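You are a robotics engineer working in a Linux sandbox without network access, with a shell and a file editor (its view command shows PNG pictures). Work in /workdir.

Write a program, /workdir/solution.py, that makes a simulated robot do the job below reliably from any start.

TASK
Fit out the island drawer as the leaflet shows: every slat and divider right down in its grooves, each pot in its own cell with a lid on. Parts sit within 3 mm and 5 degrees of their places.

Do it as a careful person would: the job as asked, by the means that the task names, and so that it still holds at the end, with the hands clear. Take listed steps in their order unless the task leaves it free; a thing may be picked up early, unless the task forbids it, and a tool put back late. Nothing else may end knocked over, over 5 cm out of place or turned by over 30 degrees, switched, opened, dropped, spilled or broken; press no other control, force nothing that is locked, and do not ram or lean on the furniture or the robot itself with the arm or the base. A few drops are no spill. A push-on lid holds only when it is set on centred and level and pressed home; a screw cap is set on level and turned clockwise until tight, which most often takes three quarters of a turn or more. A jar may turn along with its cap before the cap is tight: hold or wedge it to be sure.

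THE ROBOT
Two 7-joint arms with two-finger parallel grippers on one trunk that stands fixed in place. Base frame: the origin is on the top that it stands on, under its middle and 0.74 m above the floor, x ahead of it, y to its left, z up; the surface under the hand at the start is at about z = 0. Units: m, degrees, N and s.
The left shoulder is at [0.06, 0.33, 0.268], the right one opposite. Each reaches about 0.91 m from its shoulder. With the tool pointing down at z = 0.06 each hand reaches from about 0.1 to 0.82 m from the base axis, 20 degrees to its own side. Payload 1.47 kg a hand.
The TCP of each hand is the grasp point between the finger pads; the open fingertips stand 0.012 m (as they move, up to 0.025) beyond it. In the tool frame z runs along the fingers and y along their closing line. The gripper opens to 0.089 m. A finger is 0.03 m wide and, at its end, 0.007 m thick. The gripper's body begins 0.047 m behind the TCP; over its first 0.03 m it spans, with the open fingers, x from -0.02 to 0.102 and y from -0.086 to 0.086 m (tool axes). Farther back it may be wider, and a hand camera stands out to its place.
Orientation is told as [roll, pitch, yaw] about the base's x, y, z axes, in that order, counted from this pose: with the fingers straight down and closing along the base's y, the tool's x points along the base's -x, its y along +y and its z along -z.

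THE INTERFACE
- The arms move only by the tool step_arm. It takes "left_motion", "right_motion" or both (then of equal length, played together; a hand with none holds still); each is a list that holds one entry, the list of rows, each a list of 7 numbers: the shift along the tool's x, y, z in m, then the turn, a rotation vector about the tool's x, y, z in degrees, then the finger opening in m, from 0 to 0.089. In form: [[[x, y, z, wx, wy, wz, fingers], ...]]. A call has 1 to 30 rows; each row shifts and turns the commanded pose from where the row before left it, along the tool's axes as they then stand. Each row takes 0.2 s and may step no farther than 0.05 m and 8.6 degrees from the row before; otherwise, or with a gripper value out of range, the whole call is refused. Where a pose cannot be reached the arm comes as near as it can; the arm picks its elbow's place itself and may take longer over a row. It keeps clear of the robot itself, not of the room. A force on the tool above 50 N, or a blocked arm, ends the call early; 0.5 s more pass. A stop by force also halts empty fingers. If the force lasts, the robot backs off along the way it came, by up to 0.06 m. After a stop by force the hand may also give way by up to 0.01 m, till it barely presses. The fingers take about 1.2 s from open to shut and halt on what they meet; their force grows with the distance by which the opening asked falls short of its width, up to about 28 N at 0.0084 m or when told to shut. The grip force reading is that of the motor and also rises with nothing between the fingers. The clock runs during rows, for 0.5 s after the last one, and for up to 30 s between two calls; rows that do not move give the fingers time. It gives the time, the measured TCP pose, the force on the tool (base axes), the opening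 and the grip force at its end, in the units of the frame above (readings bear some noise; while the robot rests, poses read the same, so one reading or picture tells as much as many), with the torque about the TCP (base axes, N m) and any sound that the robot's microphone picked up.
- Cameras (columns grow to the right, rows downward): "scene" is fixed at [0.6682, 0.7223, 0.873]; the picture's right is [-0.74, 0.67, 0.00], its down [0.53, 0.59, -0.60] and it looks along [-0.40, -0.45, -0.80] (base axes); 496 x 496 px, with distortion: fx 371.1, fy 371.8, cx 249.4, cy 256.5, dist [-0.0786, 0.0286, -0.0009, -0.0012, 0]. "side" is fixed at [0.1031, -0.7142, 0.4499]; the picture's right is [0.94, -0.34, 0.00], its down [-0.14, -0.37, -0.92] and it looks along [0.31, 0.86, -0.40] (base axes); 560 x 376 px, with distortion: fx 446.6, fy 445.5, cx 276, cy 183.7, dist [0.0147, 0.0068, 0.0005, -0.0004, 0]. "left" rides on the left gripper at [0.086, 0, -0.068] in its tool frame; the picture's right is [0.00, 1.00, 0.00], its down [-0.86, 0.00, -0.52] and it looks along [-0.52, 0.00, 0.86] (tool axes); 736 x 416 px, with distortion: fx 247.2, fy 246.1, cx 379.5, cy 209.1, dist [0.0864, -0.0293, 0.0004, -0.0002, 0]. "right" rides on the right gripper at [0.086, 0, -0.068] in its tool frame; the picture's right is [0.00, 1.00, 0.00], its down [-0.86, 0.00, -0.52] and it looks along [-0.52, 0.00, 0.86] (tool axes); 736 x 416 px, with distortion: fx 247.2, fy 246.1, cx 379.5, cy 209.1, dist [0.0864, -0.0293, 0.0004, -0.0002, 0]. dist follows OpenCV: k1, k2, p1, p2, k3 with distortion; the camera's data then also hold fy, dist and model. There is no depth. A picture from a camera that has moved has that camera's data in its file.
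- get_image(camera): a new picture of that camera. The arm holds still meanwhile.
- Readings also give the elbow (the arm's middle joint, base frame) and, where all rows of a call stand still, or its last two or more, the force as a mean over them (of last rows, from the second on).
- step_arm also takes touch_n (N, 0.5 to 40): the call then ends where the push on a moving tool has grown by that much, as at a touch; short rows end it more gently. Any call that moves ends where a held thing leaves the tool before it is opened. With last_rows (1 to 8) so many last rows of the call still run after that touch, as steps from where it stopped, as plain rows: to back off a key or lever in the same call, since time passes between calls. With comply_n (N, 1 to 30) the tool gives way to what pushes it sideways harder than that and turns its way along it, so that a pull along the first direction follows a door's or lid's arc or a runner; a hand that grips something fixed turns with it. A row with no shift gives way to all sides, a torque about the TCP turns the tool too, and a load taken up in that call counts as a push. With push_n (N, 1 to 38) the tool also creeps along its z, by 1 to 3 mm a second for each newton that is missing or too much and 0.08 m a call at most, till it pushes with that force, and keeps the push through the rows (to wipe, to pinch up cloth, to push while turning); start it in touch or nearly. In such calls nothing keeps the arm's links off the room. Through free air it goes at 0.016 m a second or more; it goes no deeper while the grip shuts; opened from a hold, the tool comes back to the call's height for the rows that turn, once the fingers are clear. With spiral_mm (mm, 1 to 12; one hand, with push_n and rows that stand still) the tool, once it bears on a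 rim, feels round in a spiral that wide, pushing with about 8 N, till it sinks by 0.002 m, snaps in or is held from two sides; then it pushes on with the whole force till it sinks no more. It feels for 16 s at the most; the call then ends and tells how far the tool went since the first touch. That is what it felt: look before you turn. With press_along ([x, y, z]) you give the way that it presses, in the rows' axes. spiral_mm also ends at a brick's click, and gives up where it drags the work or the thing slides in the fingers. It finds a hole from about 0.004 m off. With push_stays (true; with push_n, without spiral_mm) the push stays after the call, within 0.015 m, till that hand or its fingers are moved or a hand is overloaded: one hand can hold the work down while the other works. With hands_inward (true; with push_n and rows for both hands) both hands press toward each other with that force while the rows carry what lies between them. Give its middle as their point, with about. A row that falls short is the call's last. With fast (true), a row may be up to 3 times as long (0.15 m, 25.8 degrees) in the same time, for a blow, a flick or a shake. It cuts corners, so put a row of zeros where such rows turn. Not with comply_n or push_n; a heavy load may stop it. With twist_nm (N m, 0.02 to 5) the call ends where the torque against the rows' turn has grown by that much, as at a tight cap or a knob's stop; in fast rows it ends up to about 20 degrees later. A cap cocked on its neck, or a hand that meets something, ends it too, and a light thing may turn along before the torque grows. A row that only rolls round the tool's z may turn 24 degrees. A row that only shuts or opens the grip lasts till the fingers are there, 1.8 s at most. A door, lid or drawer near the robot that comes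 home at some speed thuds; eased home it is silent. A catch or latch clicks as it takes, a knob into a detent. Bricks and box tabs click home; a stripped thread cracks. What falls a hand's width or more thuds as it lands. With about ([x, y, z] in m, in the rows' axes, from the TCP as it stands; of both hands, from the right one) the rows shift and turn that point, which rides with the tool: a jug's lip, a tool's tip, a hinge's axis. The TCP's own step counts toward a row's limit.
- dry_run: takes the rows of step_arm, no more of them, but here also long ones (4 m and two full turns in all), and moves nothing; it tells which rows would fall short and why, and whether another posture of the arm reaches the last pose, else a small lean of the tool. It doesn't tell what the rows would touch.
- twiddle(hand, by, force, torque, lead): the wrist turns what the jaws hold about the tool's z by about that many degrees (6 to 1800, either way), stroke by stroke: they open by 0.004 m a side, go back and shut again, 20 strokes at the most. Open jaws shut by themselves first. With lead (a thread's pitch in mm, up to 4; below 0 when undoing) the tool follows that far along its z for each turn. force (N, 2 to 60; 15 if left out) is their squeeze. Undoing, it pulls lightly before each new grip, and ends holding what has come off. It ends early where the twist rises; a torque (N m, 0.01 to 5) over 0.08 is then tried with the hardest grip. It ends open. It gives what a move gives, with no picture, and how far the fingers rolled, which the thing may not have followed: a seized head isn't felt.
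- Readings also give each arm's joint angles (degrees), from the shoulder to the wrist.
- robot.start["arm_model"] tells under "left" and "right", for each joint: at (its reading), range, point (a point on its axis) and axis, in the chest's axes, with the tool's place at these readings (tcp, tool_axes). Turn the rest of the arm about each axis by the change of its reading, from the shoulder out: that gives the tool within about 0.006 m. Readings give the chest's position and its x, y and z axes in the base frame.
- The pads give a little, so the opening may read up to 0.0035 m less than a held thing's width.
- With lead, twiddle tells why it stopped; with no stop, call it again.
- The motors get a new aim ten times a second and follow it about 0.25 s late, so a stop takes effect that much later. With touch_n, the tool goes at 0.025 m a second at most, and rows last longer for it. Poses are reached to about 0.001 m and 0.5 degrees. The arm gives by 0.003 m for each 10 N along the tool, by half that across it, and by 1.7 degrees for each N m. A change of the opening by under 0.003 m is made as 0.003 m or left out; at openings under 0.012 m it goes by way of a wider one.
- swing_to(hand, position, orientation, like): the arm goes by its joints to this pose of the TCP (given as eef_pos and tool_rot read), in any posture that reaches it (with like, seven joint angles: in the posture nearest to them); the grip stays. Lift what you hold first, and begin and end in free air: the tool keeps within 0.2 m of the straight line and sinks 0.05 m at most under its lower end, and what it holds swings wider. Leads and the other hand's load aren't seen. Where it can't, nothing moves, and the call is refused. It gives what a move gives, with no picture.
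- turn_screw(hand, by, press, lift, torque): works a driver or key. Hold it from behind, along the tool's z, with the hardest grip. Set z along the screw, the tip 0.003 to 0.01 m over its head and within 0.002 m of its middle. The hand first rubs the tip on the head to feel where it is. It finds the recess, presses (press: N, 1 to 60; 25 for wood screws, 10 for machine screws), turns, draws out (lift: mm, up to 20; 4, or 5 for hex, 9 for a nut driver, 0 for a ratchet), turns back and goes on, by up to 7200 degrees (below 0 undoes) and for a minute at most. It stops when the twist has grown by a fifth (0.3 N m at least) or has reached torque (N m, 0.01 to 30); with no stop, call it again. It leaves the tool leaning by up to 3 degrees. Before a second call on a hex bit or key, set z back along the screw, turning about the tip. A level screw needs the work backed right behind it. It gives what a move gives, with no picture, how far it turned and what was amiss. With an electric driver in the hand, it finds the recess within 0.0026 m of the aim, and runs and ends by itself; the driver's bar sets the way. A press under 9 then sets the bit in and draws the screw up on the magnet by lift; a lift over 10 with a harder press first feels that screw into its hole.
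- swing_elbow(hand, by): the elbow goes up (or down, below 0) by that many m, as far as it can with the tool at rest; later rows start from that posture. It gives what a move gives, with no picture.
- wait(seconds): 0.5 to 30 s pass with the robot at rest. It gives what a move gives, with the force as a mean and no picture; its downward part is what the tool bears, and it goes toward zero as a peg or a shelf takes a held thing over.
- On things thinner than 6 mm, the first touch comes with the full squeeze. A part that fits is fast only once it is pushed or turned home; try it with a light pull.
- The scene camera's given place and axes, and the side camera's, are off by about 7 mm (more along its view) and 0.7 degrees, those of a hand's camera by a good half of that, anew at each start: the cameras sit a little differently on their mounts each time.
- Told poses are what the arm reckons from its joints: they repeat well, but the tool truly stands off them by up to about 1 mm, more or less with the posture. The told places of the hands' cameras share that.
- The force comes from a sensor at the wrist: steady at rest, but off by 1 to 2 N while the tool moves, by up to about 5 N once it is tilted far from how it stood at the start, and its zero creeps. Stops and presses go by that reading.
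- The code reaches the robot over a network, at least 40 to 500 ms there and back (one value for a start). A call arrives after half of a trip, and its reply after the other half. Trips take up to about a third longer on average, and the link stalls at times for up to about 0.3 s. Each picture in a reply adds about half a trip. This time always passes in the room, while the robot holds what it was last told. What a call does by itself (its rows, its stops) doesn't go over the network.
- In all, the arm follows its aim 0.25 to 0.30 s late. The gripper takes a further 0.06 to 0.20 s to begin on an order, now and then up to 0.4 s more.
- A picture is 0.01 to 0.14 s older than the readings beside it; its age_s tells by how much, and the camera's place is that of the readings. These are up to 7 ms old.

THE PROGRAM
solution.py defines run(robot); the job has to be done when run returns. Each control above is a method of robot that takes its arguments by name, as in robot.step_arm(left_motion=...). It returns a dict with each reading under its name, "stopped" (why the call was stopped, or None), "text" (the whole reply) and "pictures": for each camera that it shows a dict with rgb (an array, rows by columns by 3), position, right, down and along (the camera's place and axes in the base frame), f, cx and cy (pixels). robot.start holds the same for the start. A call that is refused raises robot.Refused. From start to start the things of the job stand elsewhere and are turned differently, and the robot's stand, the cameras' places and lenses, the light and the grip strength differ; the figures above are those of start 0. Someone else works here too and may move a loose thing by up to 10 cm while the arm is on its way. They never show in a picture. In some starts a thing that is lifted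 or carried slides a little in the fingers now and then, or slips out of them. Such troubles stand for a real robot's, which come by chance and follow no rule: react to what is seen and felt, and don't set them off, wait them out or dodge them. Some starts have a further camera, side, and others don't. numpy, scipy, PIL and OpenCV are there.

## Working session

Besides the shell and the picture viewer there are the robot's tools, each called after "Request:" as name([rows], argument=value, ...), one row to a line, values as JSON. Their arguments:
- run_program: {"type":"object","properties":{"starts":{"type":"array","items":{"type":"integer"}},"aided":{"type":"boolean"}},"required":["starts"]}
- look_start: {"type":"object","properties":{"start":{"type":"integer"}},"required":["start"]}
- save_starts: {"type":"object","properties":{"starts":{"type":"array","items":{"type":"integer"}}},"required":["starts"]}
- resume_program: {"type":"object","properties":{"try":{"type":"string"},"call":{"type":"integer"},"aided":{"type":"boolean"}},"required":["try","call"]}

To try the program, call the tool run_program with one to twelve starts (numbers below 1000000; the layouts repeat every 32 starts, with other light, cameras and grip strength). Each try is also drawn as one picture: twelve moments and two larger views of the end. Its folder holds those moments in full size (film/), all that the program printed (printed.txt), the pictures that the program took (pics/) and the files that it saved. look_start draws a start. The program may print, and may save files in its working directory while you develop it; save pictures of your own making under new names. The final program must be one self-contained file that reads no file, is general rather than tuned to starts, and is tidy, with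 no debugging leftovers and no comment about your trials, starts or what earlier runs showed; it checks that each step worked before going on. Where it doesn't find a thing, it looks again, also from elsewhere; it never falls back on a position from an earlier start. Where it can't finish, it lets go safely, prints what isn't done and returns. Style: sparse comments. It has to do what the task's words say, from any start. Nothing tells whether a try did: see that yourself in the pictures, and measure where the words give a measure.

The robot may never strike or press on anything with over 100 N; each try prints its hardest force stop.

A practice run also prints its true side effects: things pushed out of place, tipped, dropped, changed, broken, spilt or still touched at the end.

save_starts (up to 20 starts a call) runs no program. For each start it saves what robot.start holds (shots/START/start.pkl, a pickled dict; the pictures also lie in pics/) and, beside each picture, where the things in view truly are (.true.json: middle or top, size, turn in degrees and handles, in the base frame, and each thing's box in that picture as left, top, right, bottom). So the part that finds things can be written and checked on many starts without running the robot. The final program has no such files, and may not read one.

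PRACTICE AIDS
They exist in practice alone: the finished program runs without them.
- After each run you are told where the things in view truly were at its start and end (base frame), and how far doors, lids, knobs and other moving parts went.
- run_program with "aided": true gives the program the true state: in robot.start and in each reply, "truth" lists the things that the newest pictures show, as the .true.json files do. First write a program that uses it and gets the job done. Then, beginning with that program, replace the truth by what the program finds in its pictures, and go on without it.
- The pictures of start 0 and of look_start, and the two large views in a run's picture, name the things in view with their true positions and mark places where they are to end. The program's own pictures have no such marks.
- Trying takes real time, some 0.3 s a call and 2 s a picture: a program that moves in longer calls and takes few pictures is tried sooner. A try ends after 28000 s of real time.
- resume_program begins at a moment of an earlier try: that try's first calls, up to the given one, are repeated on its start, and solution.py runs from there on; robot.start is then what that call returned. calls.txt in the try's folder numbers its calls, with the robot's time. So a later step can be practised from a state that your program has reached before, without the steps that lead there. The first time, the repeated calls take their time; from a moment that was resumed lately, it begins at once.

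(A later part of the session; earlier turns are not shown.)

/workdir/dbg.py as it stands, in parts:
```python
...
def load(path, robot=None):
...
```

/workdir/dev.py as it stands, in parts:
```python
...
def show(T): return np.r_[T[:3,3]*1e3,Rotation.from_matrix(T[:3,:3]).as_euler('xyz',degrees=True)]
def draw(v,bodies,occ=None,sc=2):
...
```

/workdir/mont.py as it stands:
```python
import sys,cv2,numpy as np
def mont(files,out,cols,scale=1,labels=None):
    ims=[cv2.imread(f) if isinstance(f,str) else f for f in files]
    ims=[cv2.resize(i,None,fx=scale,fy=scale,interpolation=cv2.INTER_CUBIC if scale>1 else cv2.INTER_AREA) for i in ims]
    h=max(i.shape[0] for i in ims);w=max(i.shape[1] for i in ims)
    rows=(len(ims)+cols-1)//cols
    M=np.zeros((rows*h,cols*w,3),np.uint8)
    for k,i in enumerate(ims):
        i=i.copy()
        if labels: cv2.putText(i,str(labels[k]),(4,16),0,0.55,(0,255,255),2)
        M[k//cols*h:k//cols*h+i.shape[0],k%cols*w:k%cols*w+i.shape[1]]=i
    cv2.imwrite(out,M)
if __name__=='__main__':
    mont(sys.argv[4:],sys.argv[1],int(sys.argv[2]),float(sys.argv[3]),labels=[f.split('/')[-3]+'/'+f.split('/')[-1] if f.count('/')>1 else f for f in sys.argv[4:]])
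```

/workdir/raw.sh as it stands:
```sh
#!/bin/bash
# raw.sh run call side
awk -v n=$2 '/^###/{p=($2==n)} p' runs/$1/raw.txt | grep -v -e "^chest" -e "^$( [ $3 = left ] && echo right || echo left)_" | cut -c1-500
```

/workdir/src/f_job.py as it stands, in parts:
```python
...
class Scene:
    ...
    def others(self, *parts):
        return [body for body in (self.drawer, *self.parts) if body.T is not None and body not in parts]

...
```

Request:
run_program(starts=[10,11,13,23], aided=true)

```text
start 10: the program ran to its end; ended at 456 s after 270 calls; force stops 0; side effects: none; picture: runs/013_start10/film.png
truly, at the start (base frame, m): cross slat middle [0.332, 0.577, 0.025], turned 0.0 degrees; grooved slat middle [0.33, 0.485, 0.025], turned 0.0 degrees; grooved slat middle [0.33, 0.531, 0.025], turned -180.0 degrees; grooved slat middle [0.33, 0.623, 0.025], turned 0.0 degrees; walnut divider middle [0.21, 0.015, 0.024], turned 0.0 degrees; walnut divider middle [0.21, -0.027, 0.024], turned 0.0 degrees; walnut divider middle [0.21, -0.069, 0.024], turned 0.0 degrees; walnut divider middle [0.21, -0.111, 0.024], turned 0.0 degrees; walnut divider middle [0.21, -0.153, 0.024], turned 0.0 degrees; blue spice pot middle [0.399, -0.106, 0.027], turned -116.0 degrees; oak pot lid middle [0.236, -0.202, 0.013], turned -86.0 degrees; white spice pot middle [0.299, 0.019, 0.027], turned 105.0 degrees; oak pot lid middle [0.329, -0.221, 0.013], turned 2.0 degrees; red spice pot middle [0.401, -0.005, 0.027], turned -98.0 degrees; oak pot lid middle [0.488, -0.016, 0.013], turned -99.0 degrees; yellow spice pot middle [0.298, -0.069, 0.027], turned -81.0 degrees
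truly, at the end (base frame, m): cross slat middle [0.382, 0.249, 0.031], turned -90.0 degrees; grooved slat middle [0.328, 0.261, 0.061], turned 28.0 degrees; grooved slat middle [0.33, 0.531, 0.025], turned -180.0 degrees; grooved slat middle [0.319, 0.168, 0.031], turned 0.0 degrees; walnut divider middle [0.21, 0.015, 0.024], turned 0.0 degrees; walnut divider middle [0.21, -0.027, 0.024], turned 0.0 degrees; walnut divider middle [0.21, -0.069, 0.024], turned 0.0 degrees; walnut divider middle [0.21, -0.111, 0.024], turned 0.0 degrees; walnut divider middle [0.21, -0.153, 0.024], turned 0.0 degrees; blue spice pot middle [0.399, -0.106, 0.027], turned -116.0 degrees; oak pot lid middle [0.236, -0.202, 0.013], turned -86.0 degrees; white spice pot middle [0.299, 0.019, 0.027], turned 105.0 degrees; oak pot lid middle [0.329, -0.221, 0.013], turned 2.0 degrees; red spice pot middle [0.401, -0.005, 0.027], turned -98.0 degrees; oak pot lid middle [0.488, -0.016, 0.013], turned -99.0 degrees; yellow spice pot middle [0.298, -0.069, 0.027], turned -81.0 degrees
grooved slat: the arm was stopped on its way
grooved slat: the hand can't be lifted
grooved slat: the hand can't be lifted
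grooved slat: the hand can't be lifted
grooved slat: the hand can't be lifted
grooved slat: the hand can't be lifted
grooved slat: the hand can't be lifted
grooved slat: the hand can't be lifted
grooved slat: the hand can't be lifted
Not done: 2 x grooved slat, 5 x divider, 1 x blue pot, 1 x white pot, 1 x red pot, 1 x yellow pot, 4 x lid

start 11: the program ran to its end; ended at 1166 s after 638 calls; force stops 0; side effects: none; picture: runs/013_start11/film.png
truly, at the start (base frame, m): cross slat middle [0.332, 0.577, 0.025], turned 0.0 degrees; grooved slat middle [0.33, 0.485, 0.025], turned 0.0 degrees; grooved slat middle [0.33, 0.531, 0.025], turned -180.0 degrees; grooved slat middle [0.33, 0.623, 0.025], turned 0.0 degrees; walnut divider middle [0.21, 0.015, 0.024], turned 0.0 degrees; walnut divider middle [0.21, -0.027, 0.024], turned 0.0 degrees; walnut divider middle [0.21, -0.069, 0.024], turned 0.0 degrees; walnut divider middle [0.21, -0.111, 0.024], turned 0.0 degrees; walnut divider middle [0.21, -0.153, 0.024], turned 0.0 degrees; blue spice pot middle [0.407, -0.127, 0.027], turned -77.0 degrees; oak pot lid middle [0.295, -0.274, 0.013], turned -82.0 degrees; white spice pot middle [0.307, 0.008, 0.027], turned -93.0 degrees; oak pot lid middle [0.472, -0.262, 0.013], turned 34.0 degrees; red spice pot middle [0.39, -0.025, 0.027], turned -78.0 degrees; oak pot lid middle [0.486, 0.002, 0.013], turned -93.0 degrees; yellow spice pot middle [0.3, -0.085, 0.027], turned -85.0 degrees
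truly, at the end (base frame, m): cross slat middle [0.383, 0.25, 0.031], turned -90.0 degrees; grooved slat middle [0.32, 0.25, 0.031], turned 0.0 degrees; grooved slat middle [0.32, 0.332, 0.031], turned 0.0 degrees; grooved slat middle [0.32, 0.168, 0.031], turned 0.0 degrees; walnut divider middle [0.331, 0.373, 0.03], turned -90.0 degrees; walnut divider middle [0.231, 0.373, 0.03], turned 90.0 degrees; walnut divider middle [0.331, 0.128, 0.03], turned 90.0 degrees; walnut divider middle [0.281, 0.21, 0.03], turned -90.0 degrees; walnut divider middle [0.232, 0.126, 0.03], turned 90.0 degrees; blue spice pot middle [0.422, 0.372, 0.037], turned -77.0 degrees; oak pot lid middle [0.423, 0.29, 0.07], turned -82.0 degrees; white spice pot middle [0.423, 0.291, 0.037], turned -93.0 degrees; oak pot lid middle [0.423, 0.127, 0.07], turned 35.0 degrees; red spice pot middle [0.422, 0.208, 0.037], turned -168.0 degrees; oak pot lid middle [0.421, 0.372, 0.07], turned -93.0 degrees; yellow spice pot middle [0.423, 0.127, 0.037], turned -85.0 degrees
The drawer is fitted out.

start 13: the program ran to its end; ended at 1151 s after 655 calls; force stops 0; side effects: none; picture: runs/013_start13/film.png
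truly, at the start (base frame, m): cross slat middle [0.382, 0.577, 0.025], turned 0.0 degrees; grooved slat middle [0.38, 0.485, 0.025], turned 0.0 degrees; grooved slat middle [0.38, 0.531, 0.025], turned -180.0 degrees; grooved slat middle [0.38, 0.623, 0.025], turned 0.0 degrees; walnut divider middle [0.26, 0.015, 0.024], turned 0.0 degrees; walnut divider middle [0.26, -0.027, 0.024], turned 0.0 degrees; walnut divider middle [0.26, -0.069, 0.024], turned 0.0 degrees; walnut divider middle [0.26, -0.111, 0.024], turned 0.0 degrees; walnut divider middle [0.26, -0.153, 0.024], turned 0.0 degrees; blue spice pot middle [0.497, -0.074, 0.027], turned -81.0 degrees; oak pot lid middle [0.302, -0.242, 0.013], turned 114.0 degrees; white spice pot middle [0.36, 0.019, 0.027], turned -74.0 degrees; oak pot lid middle [0.488, -0.208, 0.013], turned -20.0 degrees; red spice pot middle [0.443, 0.013, 0.027], turned -97.0 degrees; oak pot lid middle [0.561, 0.015, 0.013], turned -65.0 degrees; yellow spice pot middle [0.356, -0.076, 0.027], turned -82.0 degrees
truly, at the end (base frame, m): cross slat middle [0.433, 0.25, 0.031], turned -90.0 degrees; grooved slat middle [0.37, 0.249, 0.031], turned 0.0 degrees; grooved slat middle [0.37, 0.331, 0.031], turned 0.0 degrees; grooved slat middle [0.37, 0.168, 0.031], turned 0.0 degrees; walnut divider middle [0.282, 0.372, 0.03], turned 90.0 degrees; walnut divider middle [0.38, 0.373, 0.03], turned -90.0 degrees; walnut divider middle [0.283, 0.126, 0.03], turned 90.0 degrees; walnut divider middle [0.331, 0.208, 0.03], turned 90.0 degrees; walnut divider middle [0.38, 0.126, 0.03], turned -90.0 degrees; blue spice pot middle [0.473, 0.374, 0.037], turned -80.0 degrees; oak pot lid middle [0.473, 0.291, 0.07], turned 113.0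 degrees; white spice pot middle [0.473, 0.291, 0.037], turned -165.0 degrees; oak pot lid middle [0.472, 0.209, 0.07], turned -20.0 degrees; red spice pot middle [0.472, 0.209, 0.037], turned 173.0 degrees; oak pot lid middle [0.473, 0.374, 0.07], turned -66.0 degrees; yellow spice pot middle [0.473, 0.127, 0.037], turned -83.0 degrees
divider: it slipped out of the fingers
yellow pot: it isn't where it was
The drawer is fitted out.

start 23: the program ran to its end; ended at 1103 s after 631 calls; force stops 0; side effects: none; picture: runs/013_start23/film.png
truly, at the start (base frame, m): cross slat middle [0.332, 0.577, 0.025], turned 0.0 degrees; grooved slat middle [0.231, 0.446, 0.021], turned 3.0 degrees; grooved slat middle [0.33, 0.531, 0.025], turned -180.0 degrees; grooved slat middle [0.33, 0.623, 0.025], turned 0.0 degrees; walnut divider middle [0.21, 0.015, 0.024], turned 0.0 degrees; walnut divider middle [0.21, -0.027, 0.024], turned 0.0 degrees; walnut divider middle [0.21, -0.069, 0.024], turned 0.0 degrees; walnut divider middle [0.21, -0.111, 0.024], turned 0.0 degrees; walnut divider middle [0.21, -0.153, 0.024], turned 0.0 degrees; blue spice pot middle [0.401, -0.125, 0.027], turned -126.0 degrees; oak pot lid middle [0.276, -0.215, 0.013], turned -44.0 degrees; white spice pot middle [0.316, -0.002, 0.027], turned 2.0 degrees; oak pot lid middle [0.541, -0.241, 0.013], turned -43.0 degrees; red spice pot middle [0.395, -0.005, 0.027], turned -91.0 degrees; oak pot lid middle [0.521, -0.005, 0.013], turned -97.0 degrees; yellow spice pot middle [0.298, -0.079, 0.027], turned -98.0 degrees
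truly, at the end (base frame, m): cross slat middle [0.383, 0.25, 0.031], turned -90.0 degrees; grooved slat middle [0.32, 0.332, 0.031], turned 0.0 degrees; grooved slat middle [0.32, 0.251, 0.031], turned 0.0 degrees; grooved slat middle [0.32, 0.169, 0.031], turned 0.0 degrees; walnut divider middle [0.281, 0.21, 0.03], turned -90.0 degrees; walnut divider middle [0.232, 0.128, 0.03], turned -90.0 degrees; walnut divider middle [0.33, 0.126, 0.03], turned 90.0 degrees; walnut divider middle [0.33, 0.372, 0.03], turned 90.0 degrees; walnut divider middle [0.232, 0.373, 0.03], turned 90.0 degrees; blue spice pot middle [0.423, 0.374, 0.037], turned -125.0 degrees; oak pot lid middle [0.423, 0.291, 0.07], turned -45.0 degrees; white spice pot middle [0.423, 0.291, 0.037], turned 2.0 degrees; oak pot lid middle [0.421, 0.125, 0.07], turned -43.0 degrees; red spice pot middle [0.422, 0.209, 0.037], turned -90.0 degrees; oak pot lid middle [0.423, 0.373, 0.07], turned -97.0 degrees; yellow spice pot middle [0.422, 0.126, 0.037], turned -99.0 degrees
blue pot: it isn't where it was
The drawer is fitted out.
```

```bash
cd /workdir && python3 sum.py 013
```

```text
start10 works 6: 154#2 inhand1 0.56 -2.86,-0.01 true[1 0.5 -1.2] | 162#2 3works | 172#2 the arm was stopped on its way [330.1 259.2 1 | 172#2 ASIDE [330.0 710.0 21.0 0 0 0] | 193#2 the hand can't be lifted [329.9 259.2 130.7 - | 203#2 the hand can't be lifted [329.8 259.2 130.7 - | 213#2 the hand can't be lifted [329.9 259.3 130.7 - | 223#2 the hand can't be lifted [329.9 259.2 130.7 - | 233#2 the hand can't be lifted [329.9 259.2 130.7 - | 243#2 the hand can't be lifted [329.8 259.2 130.7 - | 253#2 the hand can't be lifted [329.8 259.2 130.7 - | 263#2 the hand can't be lifted [329.9 259.2 130.7 - | FAIL 456.2 441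 20
start11 works 7: 85#0 inhand1 0.6 -2.51,-0.01 true[-0.8 -1.7 -0.4] | 93#0 3works | 112#0 inhand2 0.72 -0.11,-0.02 true[-0.7 0.7 -0.1] | 216#3 inhand1 0.84 1.96,-0.03 true[-1.7 0.1 0.2] | 391#8 inhand1 0.92 -4.19,-0.0 true[0.2 1.2 1.1] | OK 1166 1075 43
start13 works 1: 188#3 inhand1 0.96 2.39,-0.03 true[-1.9 0.6 0.1] | 290#6 slid -4.5 | 321#7 it slipped out of the fingers [261.1 -68.4 95.4 -179.8 -0.1  | 491#12 it isn't where it was [356.1 -76.2 112.8 180. | OK 1151 1053 51
start23 works 0: 386#9 it isn't where it was [401.2 -124.4 113.1 179 | OK 1103 1036 48
slat 14 min 0.81 mean [-0.14 -0.08 -0.66] std [0.44 0.19 0.42]
div 15 min 0.66 mean [-0.01  0.01  0.  ] std [0.12 0.29 0.78]
pot 12 min 0.88 mean [ 0.53 -0.07 -0.44] std [0.46 0.54 0.27]
lid 15 min 0.83 mean [ 0.12 -0.7   0.1 ] std [0.69 0.67 0.5 ]
```

```bash
cd /workdir && awk '$1>=140 && $1<=184' runs/013_start10/log.txt | cut -c1-140; for c in 170 171 173 183; do ./raw.sh 013_start10 $c left | grep -v "elbow\|clock\|allow\|finger_force" | tr '\n' ' '; echo; done; awk '$1>=80 && $1<=118' runs/013_start11/log.txt | cut -c1-140
```

```text
140  hover 0.98 [0.15 -0.27 -0.02 -0 -0 -0] true[-1.4 -0.8 1.7]
143  hover 0.95 [0.05 -0.56 -0.01 -0 -0.01 0.01] true[-1.3 -0.5 1.7]
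146  grip 0.012 [0.32 0.08 0.2]
151  touch 1.8 [-1 -0.4 1.8 -0.01 0.17 0.04]
154  inhand 0.56 [-2.86 0.16 -0.01 -0.02 -0 -0.11] true[1 0.5 -1.2] 0.012
156    lower 47 1 [-0.03 0.66 46.9 0.22] [-0.1 0.1 -0.2 -0.01 0 0] [-0.08 0]
157    lower 44 1 [0.67 -0.65 44.7 0.32] [0.5 0.3 0.7 -0.01 -0.09 0.03] [0.67 0.65]
158    work 0.001 [1 -1.57 42.7 0.12] [3 -1.2 2.6 -0.03 -0.19 0.03] [1.9 0.72]
159    lower 40 1 [-0.62 0.53 39.4 0.12] [0.4 -0.3 2.1 -0.02 -0.23 -0.03] [1.84 0.9]
160    work 0.0014 [0.11 0.42 38.9 0.22] [3.6 0.5 0.4 0.02 -0.02 -0.07] [0.25 0.14]
161    lower 36 1 [-0.46 -0.38 36.8 0.32] [2.2 0.3 3.2 0.02 -0.14 0.03] [2.5 0.4]
162    work 0.0018 [-0.76 0.16 34.9 0.12] [0.1 -0.2 -0.2 0.02 0.01 0] [-0.04 -0.07]
163    lower 32 1 [-0.52 -0.34 32.8 0.12] [0.5 -0.1 1.3 0.01 -0.22 0.01] [1.47 1]
164    work 0.0022 [-0.23 0.06 32.5 0.12] [1.1 0.3 -0.7 0 -0.04 -0.02] [-0.11 0.29]
165    lower 29 1 [0.41 -0.35 30.1 0.22] [0 -0.2 2.2 0.01 -0.18 0.01] [1.66 0.78]
166    work 0.0026 [0.98 -0.54 30.2 0.02] [4 0.6 0.3 0.01 0.04 0.02] [0.29 -0.29]
168    lower 27 0 [-0.3 -0.09 28.8 0.02] [4 0 -0.8 0.01 -0.15 0.03] [0.33 1]
169    work 0.003 [0.44 -0.12 28.4 0.02] [3.2 1.4 4.6 0.06 -0.14 0] [3.9 0.26]
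172 SETBACK the arm was stopped on its way [330.1 259.2 124.2 -179.9 -0.1 -153.0] true[1 0.5 0.2]
172 ASIDE [330.0 710.0 21.0 0 0 0]
### 170 step_arm {'left_motion': ([-0.0005, 0.0001, -0.0479, 0.0, 0.0, 0.0], 5, 0.0)}  left_eef_pos: [0.321, 0.2486, 0.1243] left_tool_rot: [0.0, 0.1, 0.1] left_ft_force: [-0.6, 0.1, -1.0] left_ft_torque: [-0.01, -0.07, 0.0] left_finger_gap: 0.012 left_joint angles: [-28.5, -43.7, 48.1, 161.5, 37.6, 57.5, 167.9] 
### 171 step_arm {'left_motion': ([-0.0629, -0.0181, 0.0004, -0.2161, -0.0458, -204.6305], 30, 0.0)}  left_eef_pos: [0.3302, 0.2591, 0.1241] left_tool_rot: [-0.1, 0.1, 27.1] left_ft_force: [-0.2, -0.1, -1.0] left_ft_torque: [0.01, -0.03, 0.0] left_finger_gap: 0.012 left_joint angles: [-52.7, -67.0, 64.7, 157.5, 58.4, 78.0, 175.1] left hand out of reach, approached as far as the arm can: row 6 (row 6: the arm would meet the robot's body; short by 0.003 m and 7.0 degrees) 
### 173 step_arm {'left_motion': ([0.0, -0.0, -0.0006, -0.0, 0.0, 0.0], 1, 0.0)}  left_eef_pos: [0.3299, 0.259, 0.125] left_tool_rot: [-0.1, 0.1, 27.0] left_ft_force: [-0.3, -0.1, -0.7] left_ft_torque: [0.0, -0.04, 0.01] left_finger_gap: 0.012 left_joint angles: [-52.6, -67.1, 64.5, 157.5, 58.2, 78.1, 175.1] 
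### 183 step_arm {'left_motion': ([0.0001, -0.0001, -0.0493, 0.0, 0.0, -0.0], 3, 0.02)}  left_eef_pos: [0.3299, 0.2592, 0.1307] left_tool_rot: [-0.1, 0.1, 27.0] left_ft_force: [-0.2, -0.1, 0.1] left_ft_torque: [0.01, -0.03, 0.0] left_finger_gap: 0.0197 left_joint angles: [-52.5, -67.3, 63.4, 157.0, 57.3, 78.9, 175.3] left hand out of reach, approached as far as the arm can: row 1 (row 1: the arm would meet the robot's body; short by 0.016 m and 0.0 degrees) 
82  touch 0.8 [-0.1 0.1 0 0.15 0.07 0.08]
85  inhand 0.6 [-2.51 0.09 -0.01 -0.01 -0 -0.02] true[-0.8 -1.7 -0.4] 0.012
87    lower 47 1 [-0.26 0.16 46.1 0.01] [0.2 -0.2 -0.1 0.01 0.03 0] [-0 -0.06]
88    lower 43 1 [0.48 0.29 44.2 0.11] [0.1 0.1 1.6 -0.15 0.01 0.01] [1.2 0.78]
89    work 0.001 [-0.26 0.24 42.2 -0.19] [-0.1 -0.1 0.5 -0.05 0.01 -0.03] [0.39 0.31]
90    lower 39 1 [0.58 -0.07 39.5 -0.19] [0.2 0.6 2.1 -0.26 0.03 0] [1.81 0.89]
91    work 0.0014 [0.6 -0.37 38.9 0.01] [0.1 -0.1 -0.1 0.01 0.02 0] [-0 -0.06]
92    lower 36 1 [0.81 0.03 37.1 -0.09] [0 0.8 1.9 -0.29 0.06 -0.06] [1.84 0.98]
93    work 0.0018 [0.54 -0.77 36.2 -0.09] [0.5 -0.2 0 0.01 0.06 -0.01] [0.04 -0.06]
94    lower 33 1 [-0.06 0.23 32.6 -0.09] [0.4 -0.1 -0.1 0 0.06 0] [-0.04 -0]
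95    lower 30 1 [0.04 -0.27 29.8 -0.09] [0.1 -0.3 -0.1 0.03 0.02 0] [0.07 -0.19]
97    lower -4 0 [0.07 0.47 21.9 -0.09] [0.6 -0.5 1 0.3 0.02 0.06] [1.51 -1]
98    work 0.0022 [-0.24 -0.61 21.4 0.11] [0 2.6 0.6 0 0.01 -0.19] [0.24 -0]
99    lower 18 1 [0.33 0.43 19.5 0.11] [0.4 -0.5 1.7 0.06 0.04 -0.14] [1 -0.37]
100    work 0.0026 [-1.07 0.03 16.0 0.21] [0.6 4.5 1.1 -0.01 0.04 -0.04] [0.48 0.06]
101    lower 13 1 [0.55 0.45 14.0 0.21] [-0.1 2.5 0.7 -0.01 0.03 -0.03] [0.32 0.06]
103    lower 11 0 [0.68 0.39 13.5 0.11] [-0.1 2.6 -0.4 0.21 0.08 -0.08] [0.62 -1]
104    work 0.003 [1.39 -0.08 10.1 0.11] [0.3 -2.9 -1.4 -0.05 0.06 -0.1] [-0.37 0.31]
109  touch 0.1 [0.3 0.1 -0.2 0.11 0.06 0.04]
112  inhand 0.72 [-0.11 -0.05 -0.02 -0.02 -0 0.06] true[-0.7 0.7 -0.1] 0.012
114    lower 47 1 [-0.36 -0.12 47.6 0] [-0.1 -0.1 -0.2 0.02 -0.02 0.01] [-0.01 -0.12]
115    lower 45 1 [-0.26 -0.12 44.7 0] [-0.1 0 0.1 0.01 -0.02 0.01] [0.08 -0.06]
116    lower 42 1 [0.44 0.28 41.4 0] [-0.1 -0.1 0 0.01 -0.01 0] [0.04 -0.06]
117    lower 38 1 [-0.06 -0.02 38.4 0] [0.2 -0.1 0 0.02 0 0.01] [0.07 -0.12]
```

View /workdir/runs/013_start10/film.png

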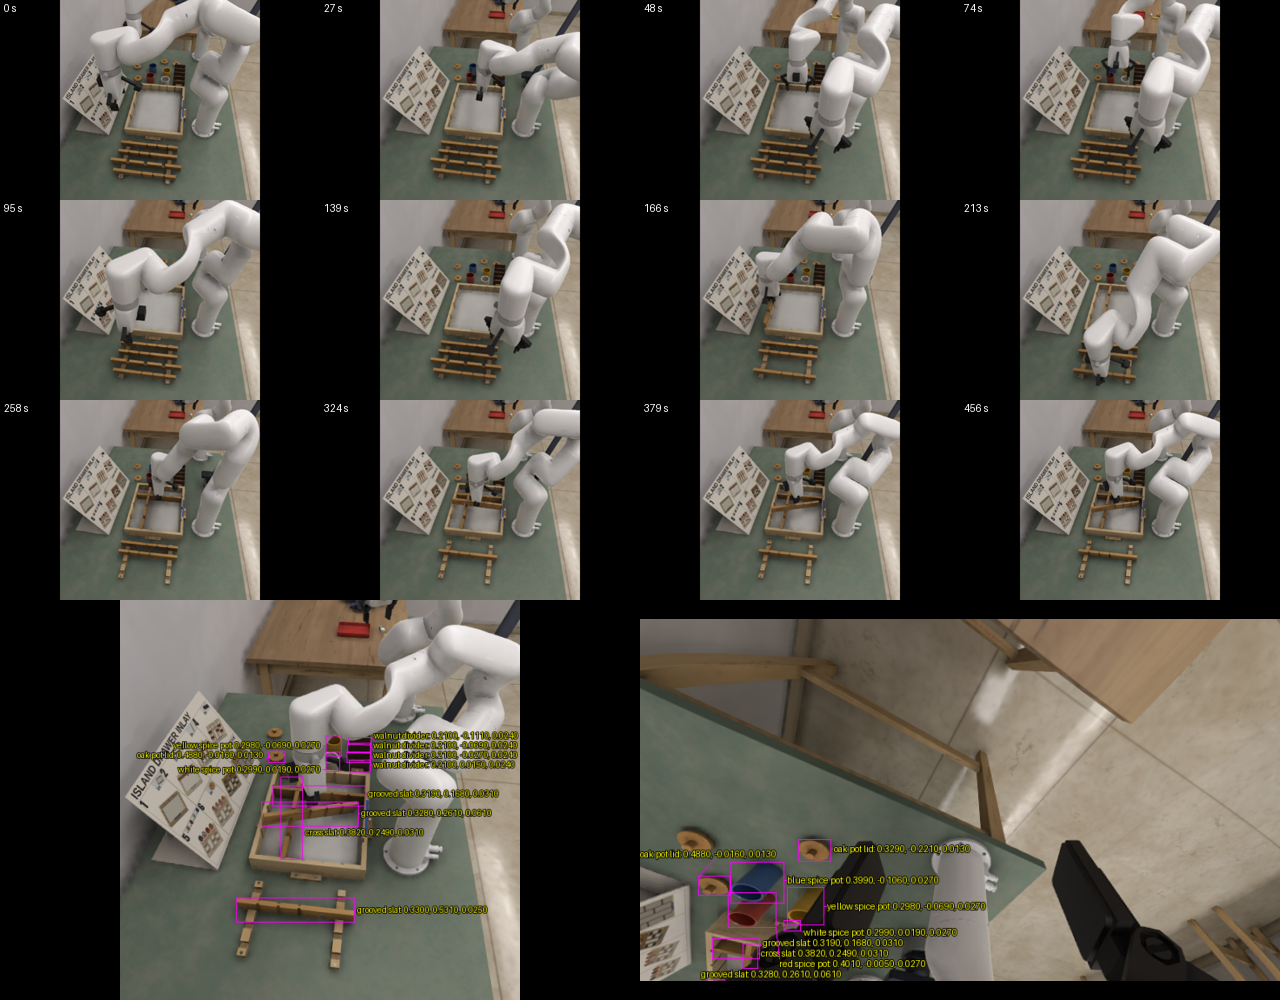

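```bash
cd /workdir && grep -h " cal " runs/013_*/log.txt | cut -c1-70; cat > t14.py <<'E'
from dev import *
ims=[]
for f in ('013_start11/k0085','013_start13/k0188','013_start10/k0154','013_start11/k0391'):
    d=load(f'runs/{f}_inhand.pkl');j=d['job'];v=d['view']
    print(show(v.fix),show(v.tool),show(d['part'].T))
    ims.append(draw(v,[j.drawer,d['part']],j.others(),sc=2)[:,560:960])
cv2.imwrite('/tmp/a.png',np.hstack(ims))
E
python3 t14.py
```

```text
22 cal left 6 [321.4 250.0 -1.38 0.06 -0.15 -0.03] [2.94 0.19 -0.2 -0.
41 cal right 6 [319.9 250.6 -0.41 0.05 -0.03 0.16] [-0.29 2.11 0.59 0.
22 cal left 6 [320.4 249.5 -0.61 -0.09 -0.04 0.13] [-0.06 1.28 2.54 -0
41 cal right 6 [320.7 249.1 -0 -0.08 -0.05 0.2] [-0.79 -3.12 2.87 -0.1
22 cal left 6 [370.3 249.6 -0.84 -0.04 0.01 0.08] [-1.18 -0.67 -2.19 -
41 cal right 6 [369.9 249.3 -0.59 -0.05 0.03 0.15] [-4.68 -0.61 -1.21 
22 cal left 6 [320.0 250.4 -0.35 0.03 0.04 -0.06] [0.59 -2.49 1.51 -0.
41 cal right 6 [319.6 250.2 -0.07 0.03 0.03 -0.15] [1.83 0.16 2.84 -0.
[-0.  0. -0. -0. -0.  0.] [383.98 250.19 117.21 179.91   0.01  90.18] [383.84 252.71  97.37   0.07  -0.07 -89.86]
[ 0.  0. -0. -0.  0. -0.] [370.57 332.26 116.75 179.93  -0.23   0.17] [372.88 332.36  96.86  -0.01   0.04   0.21]
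[ 0.  0. -0.  0.  0. -0.] [320.79 250.51 115.81 180.     0.07 179.87] [318.97 250.54  98.2   -0.12   0.15  -0.22]
[ 0. -0. -0.  0.  0. -0.] [329.8  125.17 124.75 179.9    0.03  90.12] [329.79 121.8   96.86  -0.01   0.05  90.1 ]
```

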